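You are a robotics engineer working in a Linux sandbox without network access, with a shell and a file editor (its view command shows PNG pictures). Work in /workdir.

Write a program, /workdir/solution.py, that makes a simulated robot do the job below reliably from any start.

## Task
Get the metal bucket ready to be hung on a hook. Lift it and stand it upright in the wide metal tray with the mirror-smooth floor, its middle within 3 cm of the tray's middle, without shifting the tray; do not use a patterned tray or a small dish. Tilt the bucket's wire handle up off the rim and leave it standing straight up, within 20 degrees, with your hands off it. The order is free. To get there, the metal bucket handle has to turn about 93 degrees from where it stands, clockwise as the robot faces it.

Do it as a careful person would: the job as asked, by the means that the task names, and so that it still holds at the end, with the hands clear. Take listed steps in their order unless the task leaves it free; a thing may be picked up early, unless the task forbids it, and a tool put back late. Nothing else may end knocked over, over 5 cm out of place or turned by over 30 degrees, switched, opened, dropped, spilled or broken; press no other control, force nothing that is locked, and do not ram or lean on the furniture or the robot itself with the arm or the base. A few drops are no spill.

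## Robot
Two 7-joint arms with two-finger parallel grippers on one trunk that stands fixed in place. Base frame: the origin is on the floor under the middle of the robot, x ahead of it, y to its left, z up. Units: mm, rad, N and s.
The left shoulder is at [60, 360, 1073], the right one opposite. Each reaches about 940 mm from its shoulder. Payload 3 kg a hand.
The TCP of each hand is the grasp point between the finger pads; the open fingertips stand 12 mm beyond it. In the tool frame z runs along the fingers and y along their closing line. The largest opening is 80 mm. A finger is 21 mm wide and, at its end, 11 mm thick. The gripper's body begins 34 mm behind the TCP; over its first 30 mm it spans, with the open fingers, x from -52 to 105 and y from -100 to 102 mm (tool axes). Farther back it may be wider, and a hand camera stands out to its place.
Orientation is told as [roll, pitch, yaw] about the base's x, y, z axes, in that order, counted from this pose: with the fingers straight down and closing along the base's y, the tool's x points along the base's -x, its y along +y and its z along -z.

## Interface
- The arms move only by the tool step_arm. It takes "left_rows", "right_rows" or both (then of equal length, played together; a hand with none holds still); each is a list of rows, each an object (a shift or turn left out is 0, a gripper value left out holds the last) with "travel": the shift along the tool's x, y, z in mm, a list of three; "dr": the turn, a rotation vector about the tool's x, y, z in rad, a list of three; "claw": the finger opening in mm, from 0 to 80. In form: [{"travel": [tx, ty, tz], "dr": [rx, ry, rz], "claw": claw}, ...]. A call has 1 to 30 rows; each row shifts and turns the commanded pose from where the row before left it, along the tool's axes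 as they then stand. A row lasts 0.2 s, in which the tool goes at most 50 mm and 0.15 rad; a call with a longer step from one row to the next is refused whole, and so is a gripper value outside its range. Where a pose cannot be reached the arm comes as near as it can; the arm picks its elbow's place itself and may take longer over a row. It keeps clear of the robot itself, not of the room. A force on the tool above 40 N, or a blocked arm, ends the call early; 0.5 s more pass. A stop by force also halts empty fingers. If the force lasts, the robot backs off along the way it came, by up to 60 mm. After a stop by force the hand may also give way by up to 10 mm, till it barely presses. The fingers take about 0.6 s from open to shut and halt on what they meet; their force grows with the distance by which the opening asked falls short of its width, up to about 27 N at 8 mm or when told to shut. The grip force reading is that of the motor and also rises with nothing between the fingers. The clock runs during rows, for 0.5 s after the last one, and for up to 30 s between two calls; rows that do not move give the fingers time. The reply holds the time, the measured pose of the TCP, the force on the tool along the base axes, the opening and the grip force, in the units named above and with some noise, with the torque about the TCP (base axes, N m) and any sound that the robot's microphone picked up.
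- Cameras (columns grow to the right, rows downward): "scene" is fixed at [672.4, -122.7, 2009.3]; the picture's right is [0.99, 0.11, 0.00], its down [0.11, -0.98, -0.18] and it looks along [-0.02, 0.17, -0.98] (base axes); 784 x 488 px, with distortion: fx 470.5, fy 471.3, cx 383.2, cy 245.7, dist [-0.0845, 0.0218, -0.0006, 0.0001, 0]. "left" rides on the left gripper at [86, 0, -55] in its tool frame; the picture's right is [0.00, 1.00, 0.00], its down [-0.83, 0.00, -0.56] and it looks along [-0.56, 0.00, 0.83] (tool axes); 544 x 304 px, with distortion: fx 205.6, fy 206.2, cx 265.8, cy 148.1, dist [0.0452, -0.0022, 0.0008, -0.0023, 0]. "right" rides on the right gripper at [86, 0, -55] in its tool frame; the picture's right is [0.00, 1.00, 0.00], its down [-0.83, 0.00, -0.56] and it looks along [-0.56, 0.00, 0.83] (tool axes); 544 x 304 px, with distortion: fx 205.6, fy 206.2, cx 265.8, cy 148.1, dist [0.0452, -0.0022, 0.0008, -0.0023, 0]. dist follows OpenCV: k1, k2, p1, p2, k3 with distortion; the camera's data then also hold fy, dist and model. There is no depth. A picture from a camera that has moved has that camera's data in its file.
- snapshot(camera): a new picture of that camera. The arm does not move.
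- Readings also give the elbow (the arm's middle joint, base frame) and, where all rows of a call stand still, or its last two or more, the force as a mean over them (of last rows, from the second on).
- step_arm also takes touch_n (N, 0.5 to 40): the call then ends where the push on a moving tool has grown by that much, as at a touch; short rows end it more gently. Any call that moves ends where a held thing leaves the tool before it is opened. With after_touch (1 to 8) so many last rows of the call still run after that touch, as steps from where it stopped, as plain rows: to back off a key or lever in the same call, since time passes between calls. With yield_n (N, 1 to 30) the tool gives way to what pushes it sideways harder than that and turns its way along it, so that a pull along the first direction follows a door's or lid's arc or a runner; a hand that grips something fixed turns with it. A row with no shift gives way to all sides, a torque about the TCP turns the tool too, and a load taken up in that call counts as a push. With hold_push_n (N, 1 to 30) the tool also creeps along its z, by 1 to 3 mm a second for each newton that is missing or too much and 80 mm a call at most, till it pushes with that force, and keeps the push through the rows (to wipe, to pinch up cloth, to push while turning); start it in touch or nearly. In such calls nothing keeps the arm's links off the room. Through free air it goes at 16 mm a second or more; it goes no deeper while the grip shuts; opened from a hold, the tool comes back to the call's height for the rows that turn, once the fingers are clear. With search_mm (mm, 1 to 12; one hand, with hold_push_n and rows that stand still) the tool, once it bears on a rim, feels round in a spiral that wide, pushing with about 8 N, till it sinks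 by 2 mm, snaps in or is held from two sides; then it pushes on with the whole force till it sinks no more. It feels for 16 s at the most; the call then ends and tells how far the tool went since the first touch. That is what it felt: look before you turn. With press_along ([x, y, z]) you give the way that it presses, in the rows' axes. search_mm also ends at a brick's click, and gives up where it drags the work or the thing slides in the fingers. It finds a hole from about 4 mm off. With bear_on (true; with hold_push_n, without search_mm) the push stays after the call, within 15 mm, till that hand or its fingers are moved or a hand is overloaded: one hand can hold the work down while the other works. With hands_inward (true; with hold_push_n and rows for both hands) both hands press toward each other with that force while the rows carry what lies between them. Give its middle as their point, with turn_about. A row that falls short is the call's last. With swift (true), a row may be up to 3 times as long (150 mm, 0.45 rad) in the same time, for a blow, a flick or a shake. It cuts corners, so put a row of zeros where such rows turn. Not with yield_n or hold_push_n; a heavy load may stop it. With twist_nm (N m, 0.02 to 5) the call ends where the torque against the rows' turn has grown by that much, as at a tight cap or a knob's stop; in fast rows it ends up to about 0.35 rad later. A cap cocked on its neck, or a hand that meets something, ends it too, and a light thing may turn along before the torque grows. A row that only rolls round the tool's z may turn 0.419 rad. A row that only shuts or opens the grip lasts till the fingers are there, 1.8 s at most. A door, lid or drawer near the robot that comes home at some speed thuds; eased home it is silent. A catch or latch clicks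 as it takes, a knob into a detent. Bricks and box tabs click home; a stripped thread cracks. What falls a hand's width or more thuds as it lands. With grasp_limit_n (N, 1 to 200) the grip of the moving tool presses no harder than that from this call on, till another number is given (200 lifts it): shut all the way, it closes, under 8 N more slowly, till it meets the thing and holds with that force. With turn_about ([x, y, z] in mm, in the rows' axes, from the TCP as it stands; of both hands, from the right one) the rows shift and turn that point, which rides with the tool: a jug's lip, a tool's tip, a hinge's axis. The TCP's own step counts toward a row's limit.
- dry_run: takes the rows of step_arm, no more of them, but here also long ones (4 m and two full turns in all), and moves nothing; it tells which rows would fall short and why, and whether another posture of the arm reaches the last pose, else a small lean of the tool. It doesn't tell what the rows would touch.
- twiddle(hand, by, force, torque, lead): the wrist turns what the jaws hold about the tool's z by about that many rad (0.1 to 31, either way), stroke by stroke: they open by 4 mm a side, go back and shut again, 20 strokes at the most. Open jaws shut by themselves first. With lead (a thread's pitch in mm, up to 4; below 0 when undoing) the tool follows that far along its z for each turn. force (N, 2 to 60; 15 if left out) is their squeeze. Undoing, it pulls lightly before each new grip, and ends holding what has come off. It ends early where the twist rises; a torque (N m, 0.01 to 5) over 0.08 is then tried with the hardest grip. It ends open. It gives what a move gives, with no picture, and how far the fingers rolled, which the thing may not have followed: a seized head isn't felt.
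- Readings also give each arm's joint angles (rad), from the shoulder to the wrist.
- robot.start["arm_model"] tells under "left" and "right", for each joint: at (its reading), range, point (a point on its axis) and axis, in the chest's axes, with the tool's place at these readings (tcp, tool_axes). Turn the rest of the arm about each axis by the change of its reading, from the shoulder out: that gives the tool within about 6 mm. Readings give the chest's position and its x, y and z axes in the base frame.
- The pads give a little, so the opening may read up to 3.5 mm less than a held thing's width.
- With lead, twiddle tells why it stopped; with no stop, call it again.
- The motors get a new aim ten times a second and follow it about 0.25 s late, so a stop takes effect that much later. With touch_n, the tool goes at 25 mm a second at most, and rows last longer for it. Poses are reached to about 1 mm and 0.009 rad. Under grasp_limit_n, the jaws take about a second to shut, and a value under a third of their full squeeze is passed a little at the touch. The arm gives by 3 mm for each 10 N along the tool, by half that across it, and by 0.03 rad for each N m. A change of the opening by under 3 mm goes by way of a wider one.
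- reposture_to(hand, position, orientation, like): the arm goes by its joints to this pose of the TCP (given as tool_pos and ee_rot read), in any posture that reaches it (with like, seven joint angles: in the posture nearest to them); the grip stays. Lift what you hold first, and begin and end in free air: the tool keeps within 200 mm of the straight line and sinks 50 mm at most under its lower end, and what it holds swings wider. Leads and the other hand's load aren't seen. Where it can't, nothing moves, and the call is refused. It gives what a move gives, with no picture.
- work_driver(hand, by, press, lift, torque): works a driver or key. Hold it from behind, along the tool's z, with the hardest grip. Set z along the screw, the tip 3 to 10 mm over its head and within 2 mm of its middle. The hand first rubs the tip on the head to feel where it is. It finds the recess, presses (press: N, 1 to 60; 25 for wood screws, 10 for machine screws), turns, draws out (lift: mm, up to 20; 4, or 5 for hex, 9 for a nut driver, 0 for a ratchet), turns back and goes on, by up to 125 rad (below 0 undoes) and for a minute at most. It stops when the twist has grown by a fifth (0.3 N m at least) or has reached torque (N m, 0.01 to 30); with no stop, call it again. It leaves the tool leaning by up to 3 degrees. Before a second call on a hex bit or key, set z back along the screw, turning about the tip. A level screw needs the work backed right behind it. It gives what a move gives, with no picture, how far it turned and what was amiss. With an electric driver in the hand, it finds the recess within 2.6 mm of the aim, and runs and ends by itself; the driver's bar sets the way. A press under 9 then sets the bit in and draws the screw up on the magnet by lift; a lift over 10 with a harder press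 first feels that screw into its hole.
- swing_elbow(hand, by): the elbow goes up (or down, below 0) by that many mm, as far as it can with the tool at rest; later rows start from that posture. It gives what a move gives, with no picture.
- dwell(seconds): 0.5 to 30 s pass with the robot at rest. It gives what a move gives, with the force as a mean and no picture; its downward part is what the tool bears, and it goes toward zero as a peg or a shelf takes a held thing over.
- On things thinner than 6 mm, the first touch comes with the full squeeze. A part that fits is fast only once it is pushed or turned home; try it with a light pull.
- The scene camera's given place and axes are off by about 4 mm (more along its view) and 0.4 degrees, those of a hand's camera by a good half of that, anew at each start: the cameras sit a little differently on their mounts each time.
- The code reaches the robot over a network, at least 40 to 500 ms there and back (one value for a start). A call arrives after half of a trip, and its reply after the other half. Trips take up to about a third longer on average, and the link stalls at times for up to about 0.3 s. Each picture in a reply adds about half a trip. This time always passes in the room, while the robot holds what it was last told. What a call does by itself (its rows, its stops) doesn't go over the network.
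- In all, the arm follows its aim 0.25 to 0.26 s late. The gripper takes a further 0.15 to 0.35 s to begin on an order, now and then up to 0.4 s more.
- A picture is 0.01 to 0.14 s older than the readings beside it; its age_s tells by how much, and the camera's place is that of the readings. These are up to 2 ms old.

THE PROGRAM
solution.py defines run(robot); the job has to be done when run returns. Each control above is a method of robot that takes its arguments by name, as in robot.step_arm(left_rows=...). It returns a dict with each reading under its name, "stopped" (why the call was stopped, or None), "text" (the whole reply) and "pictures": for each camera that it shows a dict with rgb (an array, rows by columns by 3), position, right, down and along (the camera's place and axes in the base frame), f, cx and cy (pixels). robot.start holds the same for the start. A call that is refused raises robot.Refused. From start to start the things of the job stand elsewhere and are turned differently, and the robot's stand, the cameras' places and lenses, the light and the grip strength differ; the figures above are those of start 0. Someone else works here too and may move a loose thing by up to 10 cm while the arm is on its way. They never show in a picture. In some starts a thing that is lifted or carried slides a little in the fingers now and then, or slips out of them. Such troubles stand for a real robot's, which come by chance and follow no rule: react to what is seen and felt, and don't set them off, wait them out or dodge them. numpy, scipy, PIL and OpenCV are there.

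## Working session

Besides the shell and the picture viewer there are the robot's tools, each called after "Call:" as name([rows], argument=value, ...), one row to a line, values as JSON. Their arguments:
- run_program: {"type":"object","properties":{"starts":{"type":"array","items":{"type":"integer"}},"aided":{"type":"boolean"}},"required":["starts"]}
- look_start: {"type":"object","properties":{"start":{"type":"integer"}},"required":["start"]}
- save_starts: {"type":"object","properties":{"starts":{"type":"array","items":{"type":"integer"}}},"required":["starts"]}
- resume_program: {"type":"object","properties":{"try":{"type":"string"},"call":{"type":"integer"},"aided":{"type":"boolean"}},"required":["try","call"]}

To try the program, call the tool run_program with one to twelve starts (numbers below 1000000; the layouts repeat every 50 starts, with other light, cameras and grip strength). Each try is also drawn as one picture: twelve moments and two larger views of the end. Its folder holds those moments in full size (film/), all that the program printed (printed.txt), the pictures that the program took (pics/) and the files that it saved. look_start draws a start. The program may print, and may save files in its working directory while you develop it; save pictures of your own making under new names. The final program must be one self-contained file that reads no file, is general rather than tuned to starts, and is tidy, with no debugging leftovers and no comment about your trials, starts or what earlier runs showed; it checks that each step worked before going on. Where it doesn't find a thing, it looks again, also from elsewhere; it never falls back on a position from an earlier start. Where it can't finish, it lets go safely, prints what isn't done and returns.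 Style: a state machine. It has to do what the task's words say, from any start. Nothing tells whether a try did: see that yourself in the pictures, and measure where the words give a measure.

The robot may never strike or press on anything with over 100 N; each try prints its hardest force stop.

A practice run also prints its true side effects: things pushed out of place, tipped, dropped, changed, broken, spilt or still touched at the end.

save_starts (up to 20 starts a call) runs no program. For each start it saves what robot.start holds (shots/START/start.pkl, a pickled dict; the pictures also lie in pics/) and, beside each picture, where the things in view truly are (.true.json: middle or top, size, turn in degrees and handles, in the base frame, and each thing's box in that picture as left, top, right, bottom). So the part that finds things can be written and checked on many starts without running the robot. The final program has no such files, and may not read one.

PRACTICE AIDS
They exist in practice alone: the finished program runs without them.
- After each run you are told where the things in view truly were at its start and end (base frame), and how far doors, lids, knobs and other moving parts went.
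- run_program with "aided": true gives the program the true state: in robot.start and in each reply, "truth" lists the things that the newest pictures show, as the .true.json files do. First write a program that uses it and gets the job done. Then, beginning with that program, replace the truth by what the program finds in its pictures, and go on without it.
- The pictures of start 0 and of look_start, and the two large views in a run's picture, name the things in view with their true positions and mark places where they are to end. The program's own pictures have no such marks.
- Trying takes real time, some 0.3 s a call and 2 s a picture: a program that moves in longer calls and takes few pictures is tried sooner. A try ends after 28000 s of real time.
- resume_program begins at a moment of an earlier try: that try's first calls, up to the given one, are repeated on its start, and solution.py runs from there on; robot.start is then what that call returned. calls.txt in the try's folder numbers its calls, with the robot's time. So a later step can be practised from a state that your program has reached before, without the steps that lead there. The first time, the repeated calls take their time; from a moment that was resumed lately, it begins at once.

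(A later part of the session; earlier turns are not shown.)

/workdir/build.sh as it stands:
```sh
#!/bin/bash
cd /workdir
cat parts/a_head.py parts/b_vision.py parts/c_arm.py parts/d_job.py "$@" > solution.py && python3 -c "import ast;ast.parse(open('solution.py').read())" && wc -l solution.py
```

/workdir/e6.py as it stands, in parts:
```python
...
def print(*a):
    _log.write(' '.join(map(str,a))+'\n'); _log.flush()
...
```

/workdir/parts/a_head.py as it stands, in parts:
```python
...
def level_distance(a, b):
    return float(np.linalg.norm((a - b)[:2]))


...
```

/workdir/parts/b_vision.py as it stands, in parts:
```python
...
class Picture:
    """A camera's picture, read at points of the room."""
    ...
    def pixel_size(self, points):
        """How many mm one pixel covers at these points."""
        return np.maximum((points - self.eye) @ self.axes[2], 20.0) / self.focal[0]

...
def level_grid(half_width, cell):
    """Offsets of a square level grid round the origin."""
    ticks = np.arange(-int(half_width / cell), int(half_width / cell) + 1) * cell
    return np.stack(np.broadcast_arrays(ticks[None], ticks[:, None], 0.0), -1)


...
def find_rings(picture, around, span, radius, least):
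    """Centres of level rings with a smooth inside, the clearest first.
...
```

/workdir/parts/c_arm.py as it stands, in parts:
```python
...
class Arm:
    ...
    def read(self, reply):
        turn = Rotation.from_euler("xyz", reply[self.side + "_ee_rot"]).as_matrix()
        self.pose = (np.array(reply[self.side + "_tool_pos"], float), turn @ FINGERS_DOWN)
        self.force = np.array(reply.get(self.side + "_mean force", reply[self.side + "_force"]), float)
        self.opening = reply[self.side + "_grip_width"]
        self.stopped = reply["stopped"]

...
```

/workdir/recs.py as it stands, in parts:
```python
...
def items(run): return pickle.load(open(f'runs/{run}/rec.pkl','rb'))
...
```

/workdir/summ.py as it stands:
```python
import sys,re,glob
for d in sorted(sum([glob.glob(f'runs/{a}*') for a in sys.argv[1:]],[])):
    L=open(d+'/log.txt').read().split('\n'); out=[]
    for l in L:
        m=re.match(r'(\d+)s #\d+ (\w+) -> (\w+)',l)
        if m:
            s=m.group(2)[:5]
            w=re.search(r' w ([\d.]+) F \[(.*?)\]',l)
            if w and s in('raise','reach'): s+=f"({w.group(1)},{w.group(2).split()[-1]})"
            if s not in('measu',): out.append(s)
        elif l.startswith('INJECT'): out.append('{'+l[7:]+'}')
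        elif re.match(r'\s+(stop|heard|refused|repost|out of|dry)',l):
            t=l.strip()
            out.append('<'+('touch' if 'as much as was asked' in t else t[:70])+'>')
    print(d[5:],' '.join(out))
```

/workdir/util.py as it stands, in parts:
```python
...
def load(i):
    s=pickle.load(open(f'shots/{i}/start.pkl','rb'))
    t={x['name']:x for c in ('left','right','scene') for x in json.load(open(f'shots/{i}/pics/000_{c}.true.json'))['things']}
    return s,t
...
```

Call:
run_program(starts=[65,66,68,69,70,71,73,74,75,76,77,78], aided=true)

```text
start 65: the program ran to its end; ended at 169 s after 79 calls; force stops 0; side effects: none; picture: runs/032_start65/film.png
truly, at the start (base frame, mm): metal bucket middle [668.0, 241.0, 880.0], turned -159.0 degrees; plain metal tray middle [675.0, -230.0, 765.0], turned -95.0 degrees; metal bucket handle middle [635.0, 327.0, 985.0], turned to 93.0 degrees (shut 93.0, open -93.0)
truly, at the end (base frame, mm): metal bucket middle [673.0, -231.0, 885.0], turned -29.0 degrees; plain metal tray middle [675.0, -230.0, 765.0], turned -95.0 degrees; metal bucket handle middle [673.0, -232.0, 1088.0], turned to 0.3 degrees (shut 93.0, open -93.0)
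truly, parts that move: metal bucket handle turns from 93 (shut) to -93 (open) degrees: 93 at the start, -0.5 to 93 on the way, 0.3 at the end; green case lid turns from 0 (shut) to 115 (open) degrees: -0 at the start, -0 to -0 on the way, -0 at the end

start 66: the program ran to its end; ended at 172 s after 95 calls; force stops 0; side effects: none; picture: runs/032_start66/film.png
truly, at the start (base frame, mm): metal bucket middle [809.0, 8.0, 884.0], turned 177.0 degrees; plain metal tray middle [668.0, -281.0, 765.0], turned -90.0 degrees; metal bucket handle middle [813.0, 101.0, 989.0], turned to 93.0 degrees (shut 93.0, open -93.0)
truly, at the end (base frame, mm): metal bucket middle [666.0, -284.0, 885.0], turned -35.0 degrees; plain metal tray middle [668.0, -281.0, 765.0], turned -90.0 degrees; metal bucket handle middle [666.0, -285.0, 1088.0], turned to 0.5 degrees (shut 93.0, open -93.0)
truly, parts that move: metal bucket handle turns from 93 (shut) to -93 (open) degrees: 93 at the start, -0.2 to 93 on the way, 0.5 at the end

start 68: the program ran to its end; ended at 167 s after 80 calls; force stops 0; side effects: none; picture: runs/032_start68/film.png
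truly, at the start (base frame, mm): metal bucket middle [819.0, 293.0, 884.0], turned -166.0 degrees; plain metal tray middle [794.0, -222.0, 765.0], turned -90.0 degrees; metal bucket handle middle [795.0, 383.0, 989.0], turned to 93.0 degrees (shut 93.0, open -93.0)
truly, at the end (base frame, mm): metal bucket middle [793.0, -219.0, 885.0], turned -38.0 degrees; plain metal tray middle [794.0, -222.0, 765.0], turned -90.0 degrees; metal bucket handle middle [793.0, -219.0, 1088.0], turned to 0.0 degrees (shut 93.0, open -93.0)
truly, parts that move: metal bucket handle turns from 93 (shut) to -93 (open) degrees: 93 at the start, -0.2 to 93 on the way, 0 at the end; green case lid turns from 0 (shut) to 115 (open) degrees: -0 at the start, -0 to -0 on the way, -0 at the end

start 69: the program ran to its end; ended at 132 s after 74 calls; force stops 0; side effects: none; picture: runs/032_start69/film.png
truly, at the start (base frame, mm): metal bucket middle [767.0, 256.0, 883.0], turned 85.0 degrees; plain metal tray middle [794.0, -245.0, 765.0], turned -98.0 degrees; metal bucket handle middle [856.0, 247.0, 990.0], turned to 93.0 degrees (shut 93.0, open -93.0)
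truly, at the end (base frame, mm): metal bucket middle [797.0, -244.0, 885.0], turned -39.0 degrees; plain metal tray middle [794.0, -245.0, 765.0], turned -98.0 degrees; metal bucket handle middle [796.0, -244.0, 1088.0], turned to 0.2 degrees (shut 93.0, open -93.0)
truly, parts that move: metal bucket handle turns from 93 (shut) to -93 (open) degrees: 93 at the start, 0 to 93 on the way, 0.2 at the end

start 70: the program ran to its end; ended at 171 s after 74 calls; force stops 0; side effects: none; picture: runs/032_start70/film.png
truly, at the start (base frame, mm): metal bucket middle [652.0, 304.0, 880.0], turned -180.0 degrees; plain metal tray middle [720.0, -300.0, 765.0], turned -90.0 degrees; metal bucket handle middle [652.0, 397.0, 985.0], turned to 93.0 degrees (shut 93.0, open -93.0)
truly, at the end (base frame, mm): metal bucket middle [721.0, -298.0, 885.0], turned -40.0 degrees; plain metal tray middle [720.0, -300.0, 765.0], turned -90.0 degrees; metal bucket handle middle [720.0, -299.0, 1088.0], turned to 0.6 degrees (shut 93.0, open -93.0)
truly, parts that move: metal bucket handle turns from 93 (shut) to -93 (open) degrees: 93 at the start, 0.2 to 93 on the way, 0.6 at the end; green case lid turns from 0 (shut) to 115 (open) degrees: -0 at the start, -0 to -0 on the way, -0 at the end

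start 71: the program ran to its end; ended at 116 s after 73 calls; force stops 0; side effects: none; picture: runs/032_start71/film.png
truly, at the start (base frame, mm): metal bucket middle [647.0, 215.0, 880.0], turned 38.0 degrees; plain metal tray middle [670.0, -200.0, 765.0], turned -90.0 degrees; metal bucket handle middle [704.0, 142.0, 985.0], turned to 93.0 degrees (shut 93.0, open -93.0)
truly, at the end (base frame, mm): metal bucket middle [670.0, -201.0, 885.0], turned -28.0 degrees; plain metal tray middle [670.0, -200.0, 765.0], turned -90.0 degrees; metal bucket handle middle [669.0, -202.0, 1088.0], turned to 0.7 degrees (shut 93.0, open -93.0)
truly, parts that move: metal bucket handle turns from 93 (shut) to -93 (open) degrees: 93 at the start, -0.1 to 93 on the way, 0.7 at the end

start 73: the program ran to its end; ended at 139 s after 73 calls; force stops 0; side effects: none; picture: runs/032_start73/film.png
truly, at the start (base frame, mm): metal bucket middle [687.0, 177.0, 880.0], turned -92.0 degrees; plain metal tray middle [753.0, -254.0, 765.0], turned -94.0 degrees; metal bucket handle middle [594.0, 180.0, 985.0], turned to 93.0 degrees (shut 93.0, open -93.0)
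truly, at the end (base frame, mm): metal bucket middle [751.0, -253.0, 885.0], turned -33.0 degrees; plain metal tray middle [753.0, -254.0, 765.0], turned -94.0 degrees; metal bucket handle middle [751.0, -253.0, 1088.0], turned to 0.1 degrees (shut 93.0, open -93.0)
truly, parts that move: metal bucket handle turns from 93 (shut) to -93 (open) degrees: 93 at the start, -0.1 to 93 on the way, 0.1 at the end

start 74: the program ran to its end; ended at 151 s after 99 calls; force stops 0; side effects: none; picture: runs/032_start74/film.png
truly, at the start (base frame, mm): metal bucket middle [626.0, 276.0, 880.0], turned -49.0 degrees; plain metal tray middle [656.0, -178.0, 765.0], turned -85.0 degrees; metal bucket handle middle [556.0, 215.0, 985.0], turned to 93.0 degrees (shut 93.0, open -93.0)
truly, at the end (base frame, mm): metal bucket middle [657.0, -178.0, 885.0], turned -24.0 degrees; plain metal tray middle [656.0, -178.0, 765.0], turned -85.0 degrees; metal bucket handle middle [656.0, -178.0, 1088.0], turned to 0.4 degrees (shut 93.0, open -93.0)
truly, parts that move: metal bucket handle turns from 93 (shut) to -93 (open) degrees: 93 at the start, 0 to 93 on the way, 0.4 at the end; green case lid turns from 0 (shut) to 115 (open) degrees: -0 at the start, -0 to -0 on the way, -0 at the end

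start 75: the program ran to its end; ended at 180 s after 100 calls; force stops 0; side effects: none; picture: runs/032_start75/film.png
truly, at the start (base frame, mm): metal bucket middle [763.0, 269.0, 883.0], turned 68.0 degrees; plain metal tray middle [720.0, -300.0, 765.0], turned -90.0 degrees; metal bucket handle middle [846.0, 233.0, 990.0], turned to 93.0 degrees (shut 93.0, open -93.0)
truly, at the end (base frame, mm): metal bucket middle [718.0, -299.0, 885.0], turned -39.0 degrees; plain metal tray middle [720.0, -300.0, 765.0], turned -90.0 degrees; metal bucket handle middle [717.0, -299.0, 1088.0], turned to 0.2 degrees (shut 93.0, open -93.0)
truly, parts that move: metal bucket handle turns from 93 (shut) to -93 (open) degrees: 93 at the start, -0.1 to 93 on the way, 0.2 at the end

start 76: the program ran to its end; ended at 141 s after 74 calls; force stops 0; side effects: none; picture: runs/032_start76/film.png
truly, at the start (base frame, mm): metal bucket middle [758.0, 255.0, 880.0], turned -161.0 degrees; plain metal tray middle [804.0, -294.0, 765.0], turned -87.0 degrees; metal bucket handle middle [728.0, 343.0, 985.0], turned to 93.0 degrees (shut 93.0, open -93.0)
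truly, at the end (base frame, mm): metal bucket middle [806.0, -293.0, 885.0], turned -37.0 degrees; plain metal tray middle [804.0, -294.0, 765.0], turned -87.0 degrees; metal bucket handle middle [805.0, -294.0, 1088.0], turned to 0.7 degrees (shut 93.0, open -93.0)
truly, parts that move: metal bucket handle turns from 93 (shut) to -93 (open) degrees: 93 at the start, 0.2 to 93 on the way, 0.7 at the end; green case lid turns from 0 (shut) to 115 (open) degrees: -0 at the start, -0 to -0 on the way, -0 at the end

start 77: the program ran to its end; ended at 153 s after 74 calls; force stops 0; side effects: none; picture: runs/032_start77/film.png
truly, at the start (base frame, mm): metal bucket middle [741.0, 74.0, 880.0], turned 102.0 degrees; plain metal tray middle [770.0, -250.0, 765.0], turned -90.0 degrees; metal bucket handle middle [832.0, 94.0, 985.0], turned to 93.0 degrees (shut 93.0, open -93.0)
truly, at the end (base frame, mm): metal bucket middle [771.0, -250.0, 885.0], turned -28.0 degrees; plain metal tray middle [770.0, -250.0, 765.0], turned -90.0 degrees; metal bucket handle middle [770.0, -251.0, 1088.0], turned to 0.6 degrees (shut 93.0, open -93.0)
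truly, parts that move: metal bucket handle turns from 93 (shut) to -93 (open) degrees: 93 at the start, -0.2 to 93 on the way, 0.6 at the end

start 78: the program ran to its end; ended at 182 s after 102 calls; force stops 0; side effects: none; picture: runs/032_start78/film.png
truly, at the start (base frame, mm): metal bucket middle [748.0, 330.0, 883.0], turned -86.0 degrees; plain metal tray middle [670.0, -250.0, 765.0], turned -90.0 degrees; metal bucket handle middle [652.0, 323.0, 985.0], turned to 93.0 degrees (shut 93.0, open -93.0)
truly, at the end (base frame, mm): metal bucket middle [662.0, -243.0, 885.0], turned -31.0 degrees; plain metal tray middle [670.0, -250.0, 765.0], turned -90.0 degrees; metal bucket handle middle [662.0, -242.0, 1088.0], turned to -0.5 degrees (shut 93.0, open -93.0)
truly, parts that move: metal bucket handle turns from 93 (shut) to -93 (open) degrees: 93 at the start, -0.5 to 93 on the way, -0.5 at the end; green case lid turns from 0 (shut) to 115 (open) degrees: -0 at the start, -0 to -0 on the way, -0 at the end
```

```bash
cd /workdir && python3 summ.py 032 | cut -c1-400; for s in 66 74 75 78; do echo == $s; grep -v "fit r" runs/032_start$s/log.txt | cut -c1-200 | sed -n '5,/raise ->/p' | grep -v measure_tray | uniq; done
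```

```text
032_start65 surve inspe turn inspe raise(5.2,-5.9) lift carry align align <touch> set_d relea inspe finis
032_start66 surve inspe turn inspe turn inspe raise(4.7,-0.3) lift carry align <touch> set_d relea inspe finis
032_start68 surve inspe turn inspe raise(5.1,-0.7) lift carry align align <touch> set_d relea inspe finis
032_start69 surve inspe turn inspe raise(5.1,-3.3) lift carry align <touch> set_d relea inspe finis
032_start70 surve inspe turn inspe raise(5.1,-3.2) lift carry align <touch> set_d relea inspe finis
032_start71 surve inspe turn inspe raise(5.2,-3.9) lift carry align <touch> set_d relea inspe finis
032_start73 surve inspe turn inspe raise(5.4,-3.2) lift carry align <touch> set_d relea inspe finis
032_start74 surve inspe <touch> turn inspe turn inspe raise(4.8,-3.6) lift carry align align <touch> set_d relea inspe finis
032_start75 surve inspe <touch> turn inspe inspe turn inspe raise(5.3,-5.5) lift carry align <touch> set_d relea inspe finis
032_start76 surve inspe turn inspe raise(5.1,-1.4) lift carry align <touch> set_d relea inspe finis
032_start77 surve inspe turn inspe raise(5.0,-1.6) lift carry align <touch> set_d relea inspe finis
032_start78 surve inspe <touch> turn inspe inspe turn inspe raise(5.2,-1.7) lift carry align align <touch> set_d relea inspe finis
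== 66
10s #10 inspect -> TURN pivot [809.8   5.7 989.9] tilt 0.3 facing 87.2 lean 93.0 tray [ 666.2 -286. ]
        true [807.0, 8.0, 994.0] tilt 1 facing 86.6 now 93.0 [668.0, -281.0, 765.0]
   drag left True w 10.4 F [ 2.1  0.1 -5.3] from [ 794.2  141.4 1003.3] to [ 674.   -76.4 1003.3] TILT 1
44s #22 turn -> MEASURE_TRAY pivot [789.8  -4.3 989.9] tilt 0.3 facing 87.2 lean 93.0 tray [ 666.2 -286. ]
        true [785.0, -6.0, 993.0] tilt 2 facing -157.6 now 93.0 [668.0, -281.0, 765.0]
54s #32 inspect -> TURN pivot [784.9  -8.7 990.7] tilt 1.2 facing -158.8 lean 93.0 tray [ 666.2 -286.9]
        true [785.0, -6.0, 993.0] tilt 2 facing -157.6 now 93.0 [668.0, -281.0, 765.0]
   drag left True w 19.6 F [ 0.7 -1.5  0.4] from [ 680.1   79.1 1001.8] to [6.4820e+02 6.0000e-01 1.0018e+03] TILT 1
77s #43 turn -> MEASURE_TRAY pivot [784.9   1.3 990.7] tilt 1.2 facing -158.8 lean 93.0 tray [ 666.2 -286.9]
        true [782.0, -6.0, 993.0] tilt 2 facing -121.9 now 93.0 [668.0, -281.0, 765.0]
87s #53 inspect -> RAISE pivot [785.2  -7.4 989.2] tilt 1.2 facing -124.7 lean 93.0 tray [ 666.4 -286.8]
        true [782.0, -6.0, 993.0] tilt 2 facing -121.9 now 93.0 [668.0, -281.0, 765.0]
115s #63 raise -> LIFT pivot [782.8  -5.5 989.8] tilt 1.2 facing -124.7 lean 93.0 tray [ 666.4 -286.8] w 4.7 F [-0.2  0.2 -0.3] tcp [ 786.4    3.4 1138.6] q [ 0.4  0.5  0.   1.6  2.2  0.7 -0.8]
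== 74
10s #10 inspect -> TURN pivot [625.7 277.5 991.2] tilt 0.5 facing -140.5 lean 93.0 tray [ 657.2 -179.2]
        true [626.0, 276.0, 990.0] tilt 0 facing -139.5 now 93.0 [656.0, -178.0, 765.0]
   stop@18 stopped in row 8 (left hand): the force on the tool changed by as much as was asked; the commanded p
   drag left False w 4.8 F [-0.4  0.2 -2.2] from [ 550.1  163.9 1005.7] to [ 629.3  113.1 1005.7] TILT 0
30s #21 turn -> MEASURE_TRAY pivot [626.1 277.4 990.8] tilt 0.5 facing -140.5 lean 93.0 tray [ 657.2 -179.2]
        true [613.0, 242.0, 990.0] tilt 0 facing -142.3 now 93.0 [656.0, -178.0, 765.0]
40s #31 inspect -> TURN pivot [613.2 243.  990.7] tilt 0.7 facing -144.3 lean 93.0 tray [ 657.1 -178.5]
        true [613.0, 242.0, 990.0] tilt 0 facing -142.3 now 93.0 [656.0, -178.0, 765.0]
   drag left True w 8.6 F [ 1.1 -1.5  0.3] from [ 637.   377.3 1004.9] to [ 531.6  352.4 1004.9] TILT 0
64s #42 turn -> MEASURE_TRAY pivot [613.2 243.  990.7] tilt 0.7 facing -144.3 lean 93.0 tray [ 657.1 -178.5]
        true [615.0, 246.0, 990.0] tilt 0 facing -94.0 now 93.0 [656.0, -178.0, 765.0]
74s #52 inspect -> RAISE pivot [616.7 247.6 990. ] tilt 0.6 facing -97.9 lean 93.0 tray [ 657.  -178.5]
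        true [615.0, 246.0, 990.0] tilt 0 facing -94.0 now 93.0 [656.0, -178.0, 765.0]
97s #62 raise -> LIFT pivot [617.2 247.2 990.2] tilt 0.6 facing -97.9 lean 93.0 tray [ 657.  -178.5] w 4.8 F [-0.3  0.  -3.6] tcp [ 620.4  259.1 1139.1] q [ 0.7  0.6  0.1  1.4  2.   0.8 -0.7]
== 75
12s #10 inspect -> TURN pivot [758.6 270.  994.2] tilt 1.1 facing -24.4 lean 93.0 tray [ 718.9 -301.2]
        true [760.0, 269.0, 993.0] tilt 1 facing -22.4 now 93.0 [720.0, -300.0, 765.0]
   stop@19 stopped in row 2 (left hand): the force on the tool changed by as much as was asked; the commanded p
   drag left False w 8.5 F [-1.   1.2 -2.1] from [ 659.2  176.1 1005.7] to [ 591.7  235.2 1005.7] TILT 0
44s #22 turn -> MEASURE_TRAY pivot [757.7 270.9 995. ] tilt 1.1 facing -24.4 lean 93.0 tray [ 718.9 -301.2]
        true [699.0, 162.0, 990.0] tilt 0 facing -70.1 now 93.0 [720.0, -300.0, 765.0]
51s #29 inspect -> INSPECT pivot [697.8 160.3 990.5] tilt 0.6 tray [ 718.9 -301.6]
        true [699.0, 162.0, 990.0] tilt 0 facing -70.1 now 93.0 [720.0, -300.0, 765.0]
58s #35 inspect -> TURN pivot [698.8 162.9 990.8] tilt 0.5 facing -71.4 lean 93.0 tray [ 718.9 -301.6]
        true [699.0, 162.0, 990.0] tilt 0 facing -70.1 now 93.0 [720.0, -300.0, 765.0]
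   drag left True w 8.2 F [-1.7  0.1 -0.6] from [ 602.4   66.3 1005. ] to [ 554.7  127.5 1005. ] TILT 0
82s #46 turn -> MEASURE_TRAY pivot [688.8 152.9 990.8] tilt 0.5 facing -71.4 lean 93.0 tray [ 718.9 -301.6]
        true [687.0, 139.0, 990.0] tilt 0 facing -109.9 now 93.0 [720.0, -300.0, 765.0]
94s #56 inspect -> RAISE pivot [686.4 140.4 990.6] tilt 0.6 facing -111.9 lean 93.0 tray [ 718.5 -301.2]
        true [687.0, 139.0, 990.0] tilt 0 facing -109.9 now 93.0 [720.0, -300.0, 765.0]
120s #66 raise -> LIFT pivot [686.4 140.4 991.7] tilt 0.6 facing -111.9 lean 93.0 tray [ 718.5 -301.2] w 5.3 F [-0.   0.1 -5.5] tcp [ 692.3  153.9 1140.8] q [ 0.5  0.5  0.1  1.5  2.2  0.7 -0.8]
== 78
12s #10 inspect -> TURN pivot [746.  330.8 995.6] tilt 1.4 facing -166.6 lean 93.0 tray [ 672.8 -250. ]
        true [744.0, 330.0, 993.0] tilt 2 facing -175.4 now 93.0 [670.0, -250.0, 765.0]
   stop@18 stopped in row 25 (left hand): the force on the tool changed by as much as was asked; the commanded 
   drag left False w 5.7 F [-1.   0.2 -3.7] from [ 643.6  240.2 1006.1] to [ 660.2   64.7 1006.1] TILT 0
43s #21 turn -> MEASURE_TRAY pivot [745.  329.7 996. ] tilt 1.4 facing -166.6 lean 93.0 tray [ 672.8 -250. ]
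        true [635.0, 206.0, 990.0] tilt 0 facing -142.3 now 93.0 [670.0, -250.0, 765.0]
51s #28 inspect -> INSPECT pivot [633.5 203.8 993.6] tilt 0.8 tray [ 673.5 -249.1]
        true [635.0, 206.0, 990.0] tilt 0 facing -142.3 now 93.0 [670.0, -250.0, 765.0]
58s #34 inspect -> TURN pivot [637.5 207.3 992.3] tilt 0.7 facing -146.7 lean 93.0 tray [ 673.5 -249.1]
        true [635.0, 206.0, 990.0] tilt 0 facing -142.3 now 93.0 [670.0, -250.0, 765.0]
   drag left True w 8.1 F [-1.4 -0.4 -0.3] from [ 661.3  341.6 1005.9] to [ 557.1  317.6 1005.9] TILT 0
84s #45 turn -> MEASURE_TRAY pivot [637.5 207.3 992.3] tilt 0.7 facing -146.7 lean 93.0 tray [ 673.5 -249.1]
        true [638.0, 209.0, 990.0] tilt 0 facing -95.1 now 93.0 [670.0, -250.0, 765.0]
96s #55 inspect -> RAISE pivot [641.3 208.8 991.9] tilt 0.8 facing -102.2 lean 93.0 tray [ 673.  -248.6]
        true [638.0, 209.0, 990.0] tilt 0 facing -95.1 now 93.0 [670.0, -250.0, 765.0]
122s #65 raise -> LIFT pivot [639.9 207.8 991.5] tilt 0.8 facing -102.2 lean 93.0 tray [ 673.  -248.6] w 5.2 F [ 0.  -0.  -1.7] tcp [ 642.1  219.7 1136.1] q [ 0.6  0.6  0.1  1.5  2.1  0.8 -0.7]
```

```bash
cd /workdir && cat > mv.py <<'E'
import re,glob,sys,numpy as np
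n=0
for d in sorted(glob.glob('runs/*')):
    try: L=open(d+'/log.txt').read().split('\n')
    except: continue
    prev=None; drag=False; had=False
    for i,l in enumerate(L):
        if 'drag' in l: drag=True
        m=re.match(r'(\d+)s #\d+ (\w+) -> (\w+)',l)
        if m and i+1<len(L) and 'true' in L[i+1]:
            t=re.findall(r'\[([^\]]*)\]',L[i+1])
            if len(t)<2: continue
            had=True
            b=np.array(t[0].split(','),float)[:2]; tr=np.array(t[-1].split(','),float)[:2]
            if prev is not None:
                db=np.linalg.norm(b-prev[0]); dt=np.linalg.norm(tr-prev[1])
                if dt>12 or (db>12 and m.group(2) in('measure_tray','inspect','search','raise','reach')) or (db>12 and m.group(2)=='turn' and not drag): print(d[5:],m.group(2),m.group(3),'bucket',db.round(),'tray',dt.round())
            prev=(b,tr); drag=False
    n+=had
print(n)
E
python3 mv.py | grep -v "^02[5-7]" | cut -c1-100
```

```text
012_start18 turn MEASURE_TRAY bucket 209.0 tray 0.0
012_start19 turn MEASURE_TRAY bucket 205.0 tray 0.0
012_start20 turn MEASURE_TRAY bucket 116.0 tray 0.0
012_start21 turn MEASURE_TRAY bucket 30.0 tray 0.0
012_start22 turn MEASURE_TRAY bucket 14.0 tray 0.0
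012_start23 turn MEASURE_TRAY bucket 47.0 tray 0.0
012_start25 turn MEASURE_TRAY bucket 147.0 tray 0.0
012_start26 turn MEASURE_TRAY bucket 197.0 tray 0.0
012_start27 measure_tray INSPECT bucket 354.0 tray 1.0
012_start27 inspect SEARCH bucket 64.0 tray 0.0
012_start28 turn MEASURE_TRAY bucket 198.0 tray 0.0
016_start30 raise LIFT bucket 17.0 tray 0.0
016_start35 raise LIFT bucket 13.0 tray 0.0
029_start26 turn MEASURE_TRAY bucket 16.0 tray 17.0
029_start29 turn MEASURE_TRAY bucket 10.0 tray 18.0
029_start29 turn MEASURE_TRAY bucket 16.0 tray 20.0
029_start29 raise LIFT bucket 35.0 tray 14.0
106
```

```bash
cd /workdir && ./build.sh && python3 - <<'E'
import ast,re,collections
src=open('solution.py').read(); t=ast.parse(src)
names=collections.Counter(re.findall(r'[A-Za-z_]\w*',src))
defs=[n.name for n in ast.walk(t) if isinstance(n,(ast.FunctionDef,ast.ClassDef))]+[x.id for n in ast.walk(t) if isinstance(n,ast.Assign) for x in n.targets if isinstance(x,ast.Name)]
print([d for d in set(defs) if names[d]<2 and not d.startswith('on_')])
print([(i+1,len(l)) for i,l in enumerate(src.split('\n')) if len(l)>105])
E
sed -n '/^# -* the job/,$p' solution.py | sed -n '1,200p'
```

```text
971 solution.py
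[]
[(99, 108), (293, 109), (604, 106), (660, 107), (699, 112), (711, 107), (737, 107), (822, 106), (901, 112), (944, 112), (957, 115)]
# ------------------------------------------------------------------- the job

# Where the hands' cameras stand: on which side of a thing, and at what (distance, height).
VIEW_SIDE = {"left": deg(135), "right": deg(-130)}
VIEW_STANDS = ((290, 1245), (330, 1225), (380, 1205), (440, 1195), (500, 1195))
WATCH_SIDE = deg(115)
WATCH_STANDS = ((380, 1160), (440, 1160))
SEARCH_STANDS = ((330, 1380), (420, 1350), (500, 1320))

# How the handle may face, counted from the direction toward the right shoulder.
FACING_RANGE = (deg(16), deg(60))
FACING_BEST = deg(35)

# Where the handle is raised: how far from the right shoulder at most, and from the tray at least.
WORKING_REACH = 815.0
WORKING_GAP = 305.0

PINCH_PITCH = deg(80)
PINCH_OPENING = 45.0
SCOOP_PITCH = deg(45)
SCOOP_OPENING = 62.0
SCOOP_RADII = (136.5, 133.0, 140.0)
CARRY_FACING = deg(45)
CARRY_FOOT = TABLE_HEIGHT + TRAY_HEIGHT + 20
WIRE_IN_GRIP = 11.0
WIRE_BEHIND_PADS = 28.0
WIRE_OPENINGS = (1.5, 9.0)
HANGING_LOAD = 6.0
MOST_ROLL = deg(1.8)

# When the job counts as done, with a margin for what the cameras can tell.
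MOST_OFFSET = 20.0
MOST_TILT = deg(5)
MOST_LEAN = deg(11)


class State(Enum):
    SURVEY = auto()
    SEARCH = auto()
    MEASURE_TRAY = auto()
    INSPECT = auto()
    TURN = auto()
    RAISE = auto()
    REACH = auto()
    LIFT = auto()
    CARRY = auto()
    ALIGN = auto()
    SET_DOWN = auto()
    FIND_TRAY = auto()
    RELEASE = auto()
    GIVE_UP = auto()
    FINISH = auto()


class Job:
    """The state machine: each state is a method that returns the next state."""

    VISIT_LIMITS = {State.SEARCH: 4, State.TURN: 8, State.RAISE: 7, State.REACH: 6,
                    State.FIND_TRAY: 4, State.RELEASE: 10}
    VISIT_LIMIT = 24

    def __init__(self, robot):
        self.robot = robot
        self.left, self.right = Arm(robot, "left"), Arm(robot, "right")
        self.bucket = None
        self.tray = None
        self.visits = Counter()
        self.missed_scoops = 0
        self.lifted_at = None
        self.at_handle = False

    def run(self):
        state = State.SURVEY
        while state:
            self.visits[state] += 1
            if self.visits[state] > self.VISIT_LIMITS.get(state, self.VISIT_LIMIT):
                print(f"{state.name} keeps failing.")
                state = State.GIVE_UP
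            state = getattr(self, "on_" + state.name.lower())()

    # -------------------------------------------------------------- helpers

    def look(self, camera):
        return Picture(self.robot.snapshot(camera=camera)["pictures"][camera])

    def other(self, arm):
        return self.right if arm is self.left else self.left

    def look_from_side(self, arm, subject, target):
        """A picture of a thing from this hand's side; the other arm makes room if need be."""
        if not arm.view(subject, target, VIEW_SIDE[arm.side], VIEW_STANDS):
            self.other(arm).park()
            arm.view(subject, target, VIEW_SIDE[arm.side], VIEW_STANDS)
        return self.look(arm.side)

    def spot(self, picture):
        """Look over the arms' reach for what is not known yet.  True if both things are known."""
        ahead, span = np.array([750.0, 0.0, 0.0]), 650
        if self.bucket is None:
            rings = find_rings(picture, ahead + UP * STANDING_LIP, span, LIP_RADIUS, 0.6)
            self.bucket = Bucket.with_lip_at(rings[0]) if rings else None
        if self.bucket is not None and self.tray is None:
            rings = find_rings(picture, ahead + UP * (TABLE_HEIGHT + TRAY_HEIGHT), span, TRAY_RADIUS, 0.6)
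            free = [ring for ring in rings if level_distance(ring, self.bucket.pivot) > 200]
            self.tray = free[0] if free else None
        return self.bucket is not None and self.tray is not None

    def bucket_is_still_there(self, arm):
        """Check the bucket's place from close by, and correct it."""
        seen = fit_bucket(self.look(arm.side), [self.bucket], (10, 2, 0.005))
        if seen is None or np.linalg.norm(seen.pivot - self.bucket.pivot) > 10:
            return False
        self.bucket.pivot = (self.bucket.pivot + seen.pivot) / 2
        return True

    def shortcomings(self):
        """The parts of the job that were not seen to be done."""
        bucket = self.bucket
        placed = (bucket is not None and self.tray is not None and bucket.tilt < MOST_TILT
                  and level_distance(bucket.middle, self.tray) < MOST_OFFSET)
        upright = bucket is not None and bucket.lean is not None and abs(bucket.lean) < MOST_LEAN
        parts = {"standing the bucket in the middle of the tray": placed, "raising the handle": upright}
        return [part for part, done in parts.items() if not done]

    def facing_offset(self, facing):
        return wrap(facing - self.right.heading(self.bucket.pivot) - np.pi)

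    def holds_wire(self):
        return WIRE_OPENINGS[0] < self.right.opening < WIRE_OPENINGS[1]

    def keeps_hold(self):
        """Shut the right hand's fingers again if they have given way.

        True if the wire is between the pads, or hangs behind them with the bucket's weight.
        """
        arm = self.right
        arm.play([{}] * 3)
        for _ in range(4):
            if arm.opening >= WIRE_OPENINGS[1]:
                arm.set_fingers(0)
        return self.holds_wire() or -arm.force[2] > HANGING_LOAD

    def hanging_bucket(self):
        """The bucket as it should hang on the right hand's lower finger."""
        position, axes = self.right.pose
        depth = WIRE_IN_GRIP if self.right.opening > WIRE_OPENINGS[0] else WIRE_BEHIND_PADS
        apex = position - axes[:, 2] * depth - UP * abs(self.right.opening - WIRE_THICKNESS) / 2
        return Bucket(apex - UP * HANDLE_RADIUS, UP)

    def carry_to(self, place):
        """Carry the hanging bucket level to a place, starting and stopping gently."""
        arm = self.right
        self.left.park()
        start, start_axes = arm.aim
        axes = slanted(-compass(arm.heading(place) + CARRY_FACING), 0.0)
        end = (place + axes[:, 2] * WIRE_IN_GRIP) * FLAT + UP * start[2]
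        spin = rotation_vector(axes @ start_axes.T)
        eased = (1 - np.cos(np.linspace(0, np.pi, 29)[1:])) / 2
        arrived = arm.follow([(start + (end - start) * s, rotation(spin * s) @ start_axes) for s in eased])
        self.bucket = Bucket.with_lip_at(self.hanging_bucket().lip * FLAT + UP * STANDING_LIP)
        return arrived

    def lower_onto(self, floor):
        """Lower the hanging bucket till it touches.  True if that was at about this height."""
        arm = self.right
        if arm.shift(UP * (floor + 12 - self.hanging_bucket().foot[2]), step=4, touch_n=7):
            arm.shift(-UP * 22, step=1.5, touch_n=7)
        return self.hanging_bucket().foot[2] < floor + 17

    def let_go(self):
        """Ease the right hand's grip, unload its lower finger and draw it back.

        True if it came free; if it catches on the wire, it goes back in.
        """
        arm = self.right
        arm.set_fingers(max(arm.opening, 12))
        arm.give_way()
        arm.set_fingers(max(arm.opening, 35))
        position, axes = arm.aim
        out = position - axes[:, 2] * 70
        away = out - unit(axes[:, 2] * FLAT) * 50 + UP * 60
        self.at_handle = not arm.follow([(out, axes), (away, axes)], step=12, touch_n=2)
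        if self.at_handle:
            arm.follow([(position, axes)], step=6)
        return not self.at_handle

    # ---------------------------------------------------------------- plans

    def working_place(self):
        """Where to slide the bucket: in the right arm's reach, off the tray and well on the table."""
        here = self.bucket.pivot
        if level_distance(here, self.tray) < TRAY_RADIUS + FOOT_RADIUS:
            return here
        places = here + level_grid(350, 10).reshape(-1, 3)
        places = places[(places[:, 0] <= here[0]) & (places[:, 0] >= min(here[0], self.tray[0]) - 30)]
        moved, from_arm, from_tray = (np.linalg.norm((places - point)[:, :2], axis=1)
                                      for point in (here, self.right.shoulder, self.tray))
        cost = moved + 3 * np.maximum(from_arm - WORKING_REACH, 0) + 10 * np.maximum(WORKING_GAP - from_tray, 0)
        return places[cost.argmin()]
```

Call:
save_starts(starts=[200,201,202,203,204,205,206,207,208,209,210,211,212,213,214,215,216,217,218,219])

```text
shots/200: start.pkl, pics/000_scene.true.json, pics/000_right.true.json, pics/000_left.true.json
shots/201: start.pkl, pics/000_scene.true.json, pics/000_right.true.json, pics/000_left.true.json
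shots/202: start.pkl, pics/000_scene.true.json, pics/000_right.true.json, pics/000_left.true.json
shots/203: start.pkl, pics/000_scene.true.json, pics/000_right.true.json, pics/000_left.true.json
shots/204: start.pkl, pics/000_scene.true.json, pics/000_right.true.json, pics/000_left.true.json
shots/205: start.pkl, pics/000_scene.true.json, pics/000_right.true.json, pics/000_left.true.json
shots/206: start.pkl, pics/000_scene.true.json, pics/000_right.true.json, pics/000_left.true.json
shots/207: start.pkl, pics/000_scene.true.json, pics/000_right.true.json, pics/000_left.true.json
shots/208: start.pkl, pics/000_scene.true.json, pics/000_right.true.json, pics/000_left.true.json
shots/209: start.pkl, pics/000_scene.true.json, pics/000_right.true.json, pics/000_left.true.json
shots/210: start.pkl, pics/000_scene.true.json, pics/000_right.true.json, pics/000_left.true.json
shots/211: start.pkl, pics/000_scene.true.json, pics/000_right.true.json, pics/000_left.true.json
shots/212: start.pkl, pics/000_scene.true.json, pics/000_right.true.json, pics/000_left.true.json
shots/213: start.pkl, pics/000_scene.true.json, pics/000_right.true.json, pics/000_left.true.json
shots/214: start.pkl, pics/000_scene.true.json, pics/000_right.true.json, pics/000_left.true.json
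shots/215: start.pkl, pics/000_scene.true.json, pics/000_right.true.json, pics/000_left.true.json
shots/216: start.pkl, pics/000_scene.true.json, pics/000_right.true.json, pics/000_left.true.json
shots/217: start.pkl, pics/000_scene.true.json, pics/000_right.true.json, pics/000_left.true.json
shots/218: start.pkl, pics/000_scene.true.json, pics/000_right.true.json, pics/000_left.true.json
shots/219: start.pkl, pics/000_scene.true.json, pics/000_right.true.json, pics/000_left.true.json
```

```bash
cd /workdir && cat util.py; ls shots/200 shots/200/pics; python3 -c "
import json;d=json.load(open('shots/200/pics/000_scene.true.json'));print(type(d));
for t in (d if isinstance(d,list) else d.get('things',d)): print(str(t)[:200])"
```

```text
import json,pickle,numpy as np,cv2
def load(i):
    s=pickle.load(open(f'shots/{i}/start.pkl','rb'))
    t={x['name']:x for c in ('left','right','scene') for x in json.load(open(f'shots/{i}/pics/000_{c}.true.json'))['things']}
    return s,t
def loadpic(path):
    p=json.load(open(path[:-4]+'.json'))
    for k in ('position','right','down','along','dist'): p[k]=np.array(p[k],float)
    p['rgb']=cv2.imread(path)[:,:,::-1].copy()
    return p
def proj(p,P):
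    P=np.asarray(P,float)-p['position']
    z=P@p['along']; x=P@p['right']/z; y=P@p['down']/z
    k1,k2,p1,p2,k3=p['dist']; r=x*x+y*y; g=1+r*(k1+r*(k2+r*k3))
    return np.stack([p['f']*(x*g+2*p1*x*y+p2*(r+2*x*x))+p['cx'],p['fy']*(y*g+p1*(r+2*y*y)+2*p2*x*y)+p['cy']],-1)
shots/200:
pics
start.pkl

shots/200/pics:
000_left.json
000_left.png
000_left.true.json
000_right.json
000_right.png
000_right.true.json
000_scene.json
000_scene.png
000_scene.true.json
<class 'dict'>
{'name': 'metal bucket', 'centre': [767.0, 167.0, 883.0], 'size': [280.0, 276.0, 260.0], 'yaw': -152.0, 'tilt': 2, 'foot_top_z': [748.0, 1018.0], 'box': [395, 233, 533, 371]}
{'name': 'plain metal tray', 'centre': [720.0, -200.0, 765.0], 'size': [291.0, 291.0, 30.0], 'yaw': -90.0, 'tilt': 0, 'foot_top_z': [750.0, 780.0], 'box': [240, 283, 360, 405]}
{'name': 'metal bucket handle', 'centre': [720.0, 249.0, 987.0], 'handles': [[695.0, 296.0, 983.0]], 'moves': 'turns', 'axis': [-0.88, -0.47, -0.02], 'pivot': [764.0, 167.0, 993.0], 'now': 93.0, 'shut
```

Call:
save_starts(starts=[220,221,222,223,224,225,226,227,228,229,230,231,232,233,234,235,236,237,238,239])

```text
shots/220: start.pkl, pics/000_scene.true.json, pics/000_right.true.json, pics/000_left.true.json
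shots/221: start.pkl, pics/000_scene.true.json, pics/000_right.true.json, pics/000_left.true.json
shots/222: start.pkl, pics/000_scene.true.json, pics/000_right.true.json, pics/000_left.true.json
shots/223: start.pkl, pics/000_scene.true.json, pics/000_right.true.json, pics/000_left.true.json
shots/224: start.pkl, pics/000_scene.true.json, pics/000_right.true.json, pics/000_left.true.json
shots/225: start.pkl, pics/000_scene.true.json, pics/000_right.true.json, pics/000_left.true.json
shots/226: start.pkl, pics/000_scene.true.json, pics/000_right.true.json, pics/000_left.true.json
shots/227: start.pkl, pics/000_scene.true.json, pics/000_right.true.json, pics/000_left.true.json
shots/228: start.pkl, pics/000_scene.true.json, pics/000_right.true.json, pics/000_left.true.json
shots/229: start.pkl, pics/000_scene.true.json, pics/000_right.true.json, pics/000_left.true.json
shots/230: start.pkl, pics/000_scene.true.json, pics/000_right.true.json, pics/000_left.true.json
shots/231: start.pkl, pics/000_scene.true.json, pics/000_right.true.json, pics/000_left.true.json
shots/232: start.pkl, pics/000_scene.true.json, pics/000_right.true.json, pics/000_left.true.json
shots/233: start.pkl, pics/000_scene.true.json, pics/000_right.true.json, pics/000_left.true.json
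shots/234: start.pkl, pics/000_scene.true.json, pics/000_right.true.json, pics/000_left.true.json
shots/235: start.pkl, pics/000_scene.true.json, pics/000_right.true.json, pics/000_left.true.json
shots/236: start.pkl, pics/000_scene.true.json, pics/000_right.true.json, pics/000_left.true.json
shots/237: start.pkl, pics/000_scene.true.json, pics/000_right.true.json, pics/000_left.true.json
shots/238: start.pkl, pics/000_scene.true.json, pics/000_right.true.json, pics/000_left.true.json
shots/239: start.pkl, pics/000_scene.true.json, pics/000_right.true.json, pics/000_left.true.json
```

Call:
save_starts(starts=[250,251,252,253,254,255,256,257,258,259,260,261,262,263,264,265,266,267,268,269])

```text
shots/250: start.pkl, pics/000_scene.true.json, pics/000_right.true.json, pics/000_left.true.json
shots/251: start.pkl, pics/000_scene.true.json, pics/000_right.true.json, pics/000_left.true.json
shots/252: start.pkl, pics/000_scene.true.json, pics/000_right.true.json, pics/000_left.true.json
shots/253: start.pkl, pics/000_scene.true.json, pics/000_right.true.json, pics/000_left.true.json
shots/254: start.pkl, pics/000_scene.true.json, pics/000_right.true.json, pics/000_left.true.json
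shots/255: start.pkl, pics/000_scene.true.json, pics/000_right.true.json, pics/000_left.true.json
shots/256: start.pkl, pics/000_scene.true.json, pics/000_right.true.json, pics/000_left.true.json
shots/257: start.pkl, pics/000_scene.true.json, pics/000_right.true.json, pics/000_left.true.json
shots/258: start.pkl, pics/000_scene.true.json, pics/000_right.true.json, pics/000_left.true.json
shots/259: start.pkl, pics/000_scene.true.json, pics/000_right.true.json, pics/000_left.true.json
shots/260: start.pkl, pics/000_scene.true.json, pics/000_right.true.json, pics/000_left.true.json
shots/261: start.pkl, pics/000_scene.true.json, pics/000_right.true.json, pics/000_left.true.json
shots/262: start.pkl, pics/000_scene.true.json, pics/000_right.true.json, pics/000_left.true.json
shots/263: start.pkl, pics/000_scene.true.json, pics/000_right.true.json, pics/000_left.true.json
shots/264: start.pkl, pics/000_scene.true.json, pics/000_right.true.json, pics/000_left.true.json
shots/265: start.pkl, pics/000_scene.true.json, pics/000_right.true.json, pics/000_left.true.json
shots/266: start.pkl, pics/000_scene.true.json, pics/000_right.true.json, pics/000_left.true.json
shots/267: start.pkl, pics/000_scene.true.json, pics/000_right.true.json, pics/000_left.true.json
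shots/268: start.pkl, pics/000_scene.true.json, pics/000_right.true.json, pics/000_left.true.json
shots/269: start.pkl, pics/000_scene.true.json, pics/000_right.true.json, pics/000_left.true.json
```

Call:
save_starts(starts=[270,271,272,273,274,275,276,277,278,279,280,281,282,283,284,285,286,287,288,289])

```text
shots/270: start.pkl, pics/000_scene.true.json, pics/000_right.true.json, pics/000_left.true.json
shots/271: start.pkl, pics/000_scene.true.json, pics/000_right.true.json, pics/000_left.true.json
shots/272: start.pkl, pics/000_scene.true.json, pics/000_right.true.json, pics/000_left.true.json
shots/273: start.pkl, pics/000_scene.true.json, pics/000_right.true.json, pics/000_left.true.json
shots/274: start.pkl, pics/000_scene.true.json, pics/000_right.true.json, pics/000_left.true.json
shots/275: start.pkl, pics/000_scene.true.json, pics/000_right.true.json, pics/000_left.true.json
shots/276: start.pkl, pics/000_scene.true.json, pics/000_right.true.json, pics/000_left.true.json
shots/277: start.pkl, pics/000_scene.true.json, pics/000_right.true.json, pics/000_left.true.json
shots/278: start.pkl, pics/000_scene.true.json, pics/000_right.true.json, pics/000_left.true.json
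shots/279: start.pkl, pics/000_scene.true.json, pics/000_right.true.json, pics/000_left.true.json
shots/280: start.pkl, pics/000_scene.true.json, pics/000_right.true.json, pics/000_left.true.json
shots/281: start.pkl, pics/000_scene.true.json, pics/000_right.true.json, pics/000_left.true.json
shots/282: start.pkl, pics/000_scene.true.json, pics/000_right.true.json, pics/000_left.true.json
shots/283: start.pkl, pics/000_scene.true.json, pics/000_right.true.json, pics/000_left.true.json
shots/284: start.pkl, pics/000_scene.true.json, pics/000_right.true.json, pics/000_left.true.json
shots/285: start.pkl, pics/000_scene.true.json, pics/000_right.true.json, pics/000_left.true.json
shots/286: start.pkl, pics/000_scene.true.json, pics/000_right.true.json, pics/000_left.true.json
shots/287: start.pkl, pics/000_scene.true.json, pics/000_right.true.json, pics/000_left.true.json
shots/288: start.pkl, pics/000_scene.true.json, pics/000_right.true.json, pics/000_left.true.json
shots/289: start.pkl, pics/000_scene.true.json, pics/000_right.true.json, pics/000_left.true.json
```

```bash
cd /workdir && cat > t20.py <<'E'
import sys,glob,json,numpy as np,solution as S
from util import *
rows=[]
orig=S.is_smooth
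def val(picture,centre):
    offsets=S.level_grid(75.0,picture.pixel_size(centre)); colour,seen=picture.read(centre+offsets)
    r=np.linalg.norm(offsets,axis=-1); inside=seen&(r>35)&(r<75)
    return np.quantile(np.hypot(*np.gradient(colour.mean(-1)))[inside],0.3) if inside.sum()>20 else 9
S.is_smooth=lambda p,c:True
def votes_at(p,around,radius,c):
    lo,hi=0.3,1.0
    for _ in range(5):
        m=(lo+hi)/2
        if any(S.level_distance(r,c)<5 for r in S.find_rings(p,c,20,radius,m)): lo=m
        else: hi=m
    return lo
for i in sorted(int(d.split('/')[1]) for d in glob.glob('shots/*')):
    s,t=load(i); p=S.Picture(s['pictures']['scene']); B=np.array(t['metal bucket handle']['pivot']); T=np.array(t['plain metal tray']['centre'])
    out=[]
    for nm,z,rad,tr in(('B',S.STANDING_LIP,S.LIP_RADIUS,B),('T',780,S.TRAY_RADIUS,T)):
        for k,c in enumerate(S.find_rings(p,np.array([750.,0,z]),650,rad,0.5)):
            ok=S.level_distance(c,tr)<40
            if nm=='T' and S.level_distance(c,B)<200: continue
            rows.append((i,nm,ok,k,votes_at(p,None,rad,c),val(p,c),c[0],c[1]))
import pickle; pickle.dump(rows,open('/tmp/rows.pkl','wb'))
E
time python3 t20.py && python3 - <<'E'
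import pickle,numpy as np
R=pickle.load(open('/tmp/rows.pkl','rb')); N=sorted({r[0] for r in R}); print(len(N))
for nm in 'BT':
    tr=[r for r in R if r[1]==nm and r[2]]; fa=[r for r in R if r[1]==nm and not r[2]]
    print(nm,'true',len(tr),'votes q',np.quantile([r[4] for r in tr],[0,.02,.1,.5]).round(2),'smooth',np.quantile([r[5] for r in tr],[.5,.9,.98,1]).round(4))
    print('  missing',[n for n in N if not any(r[0]==n and r[4]>.6 and r[5]<.02 for r in tr)])
    print('  false',len(fa),[(r[0],r[3],round(r[4],2),round(float(r[5]),3),int(r[6]),int(r[7])) for r in sorted(fa,key=lambda r:r[5]) if r[5]<0.03][:40])
E
```

```text
120
B true 120 votes q [0.65 0.68 0.72 0.8 ] smooth [0.0099 0.0134 0.0157 0.0193]
  missing []
  false 167 [(211, 1, 0.58, 0.0, 726, -114), (39, 1, 0.54, 0.001, 639, -240), (283, 1, 0.54, 0.001, 702, -186), (228, 1, 0.63, 0.001, 678, -135), (37, 1, 0.5, 0.001, 747, -189), (28, 2, 0.52, 0.001, 936, -597), (9, 2, 0.56, 0.001, 711, -141), (209, 1, 0.54, 0.001, 786, -150), (2, 1, 0.56, 0.001, 729, -177), (25, 1, 0.58, 0.001, 720, -243), (278, 1, 0.61, 0.001, 660, -174), (276, 1, 0.52, 0.001, 822, -231), (257, 4, 0.52, 0.001, 732, -114), (239, 2, 0.52, 0.001, 627, -231), (218, 2, 0.5, 0.001, 747, -174), (17, 1, 0.56, 0.001, 711, -246), (7, 1, 0.5, 0.001, 978, -546), (11, 1, 0.58, 0.001, 777, -99), (256, 1, 0.54, 0.001, 696, -120), (225, 2, 0.52, 0.001, 681, -261), (32, 2, 0.52, 0.001, 654, -237), (213, 2, 0.54, 0.001, 1248, 279), (277, 1, 0.54, 0.001, 765, -207), (21, 1, 0.61, 0.001, 1155, 336), (20, 1, 0.63, 0.001, 735, -207), (267, 1, 0.56, 0.001, 741, -183), (34, 1, 0.61, 0.001, 675, -198), (266, 1, 0.52, 0.002, 1221, 222), (33, 1, 0.56, 0.002, 675, -216), (4, 1, 0.54, 0.002, 1203, 240), (250, 1, 0.5, 0.002, 990, -543), (224, 1, 0.5, 0.002, 672, -102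), (0, 2, 0.52, 0.002, 693, -171), (23, 1, 0.56, 0.002, 705, -231), (217, 1, 0.56, 0.002, 723, -243), (259, 1, 0.58, 0.004, 1260, 279), (270, 1, 0.54, 0.005, 684, -267), (232, 1, 0.58, 0.007, 1203, 279), (288, 1, 0.56, 0.007, 675, -150), (236, 1, 0.52, 0.007, 765, -165)]
T true 129 votes q [0.56 0.62 0.74 0.8 ] smooth [0.0059 0.0122 0.0164 0.029 ]
  missing [1, 221, 264]
  false 10 [(263, 1, 0.54, 0.0, 726, -213), (213, 1, 0.52, 0.001, 1338, 414), (221, 1, 0.5, 0.011, 1275, 438), (252, 1, 0.58, 0.015, 1302, 360), (234, 1, 0.58, 0.029, 1284, 363)]
real	1m41.682s
user	1m22.245s
sys	0m13.617s
```

```bash
cd /workdir && python3 - <<'E'
import pickle,numpy as np,glob
from util import *
R=pickle.load(open('/tmp/rows.pkl','rb'))
f=lambda r:(r[0],r[3],round(r[4],2),round(float(r[5]),3),int(r[6]),int(r[7]))
print('false T',[f(r) for r in R if r[1]=='T' and not r[2]])
print('false B',[f(r) for r in R if r[1]=='B' and not r[2] and r[4]>0.6])
print('true B not first',[f(r) for r in R if r[1]=='B' and r[2] and r[3]>0])
print('true T weak',[f(r) for r in R if r[1]=='T' and r[2] and (r[4]<0.66 or r[5]>0.015)])
names={}
for i in range(40):
    s,t=load(i)
    for k,v in t.items(): names.setdefault(k,[]).append(v['centre'])
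for k,v in names.items(): v=np.array(v); print(k,len(v),v.min(0),v.max(0))
E
```

```text
false T [(22, 1, 0.54, 0.031, 1263, 324), (31, 1, 0.52, 0.032, 1344, 375), (35, 1, 0.56, 0.031, 1302, 348), (205, 1, 0.54, 0.031, 1287, 306), (213, 1, 0.52, 0.001, 1338, 414), (221, 1, 0.5, 0.011, 1275, 438), (234, 1, 0.58, 0.029, 1284, 363), (252, 1, 0.58, 0.015, 1302, 360), (263, 1, 0.54, 0.0, 726, -213), (286, 1, 0.61, 0.031, 1323, 315)]
false B [(20, 1, 0.63, 0.001, 735, -207), (21, 1, 0.61, 0.001, 1155, 336), (34, 1, 0.61, 0.001, 675, -198), (35, 1, 0.61, 0.03, 1197, 234), (213, 1, 0.61, 0.009, 780, -261), (223, 1, 0.61, 0.011, 735, -198), (228, 1, 0.63, 0.001, 678, -135), (234, 1, 0.61, 0.029, 1164, 282), (251, 1, 0.61, 0.032, 1188, 318), (252, 1, 0.61, 0.016, 1209, 261), (269, 1, 0.63, 0.014, 804, -267), (274, 1, 0.61, 0.02, 1185, 297), (278, 1, 0.61, 0.001, 660, -174)]
true B not first []
true T weak [(1, 0, 0.58, 0.005, 672, -207), (208, 0, 0.82, 0.016, 726, -189), (221, 0, 0.8, 0.029, 666, -192), (225, 1, 0.56, 0.001, 693, -309), (227, 0, 0.85, 0.016, 777, -255), (234, 0, 0.82, 0.017, 672, -246), (259, 1, 0.65, 0.011, 765, -228), (264, 0, 0.82, 0.027, 591, -207), (270, 1, 0.56, 0.002, 693, -294)]
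metal bucket 40 [626.   8. 880.] [831. 379. 884.]
plain metal tray 40 [ 604. -300.  765.] [ 804. -178.  765.]
metal bucket handle 40 [556.  15. 985.] [889. 404. 991.]
```

```bash
cd /workdir && python3 - <<'E'
import cv2,numpy as np
ims=[cv2.imread(f'shots/{i}/pics/000_scene.png') for i in (221,264,252,213)]
ims=[cv2.resize(im,(640,398)) for im in ims]
cv2.imwrite('v/m.png',np.vstack([np.hstack(ims[:2]),np.hstack(ims[2:])]))
E
```

```text
(no output)
```

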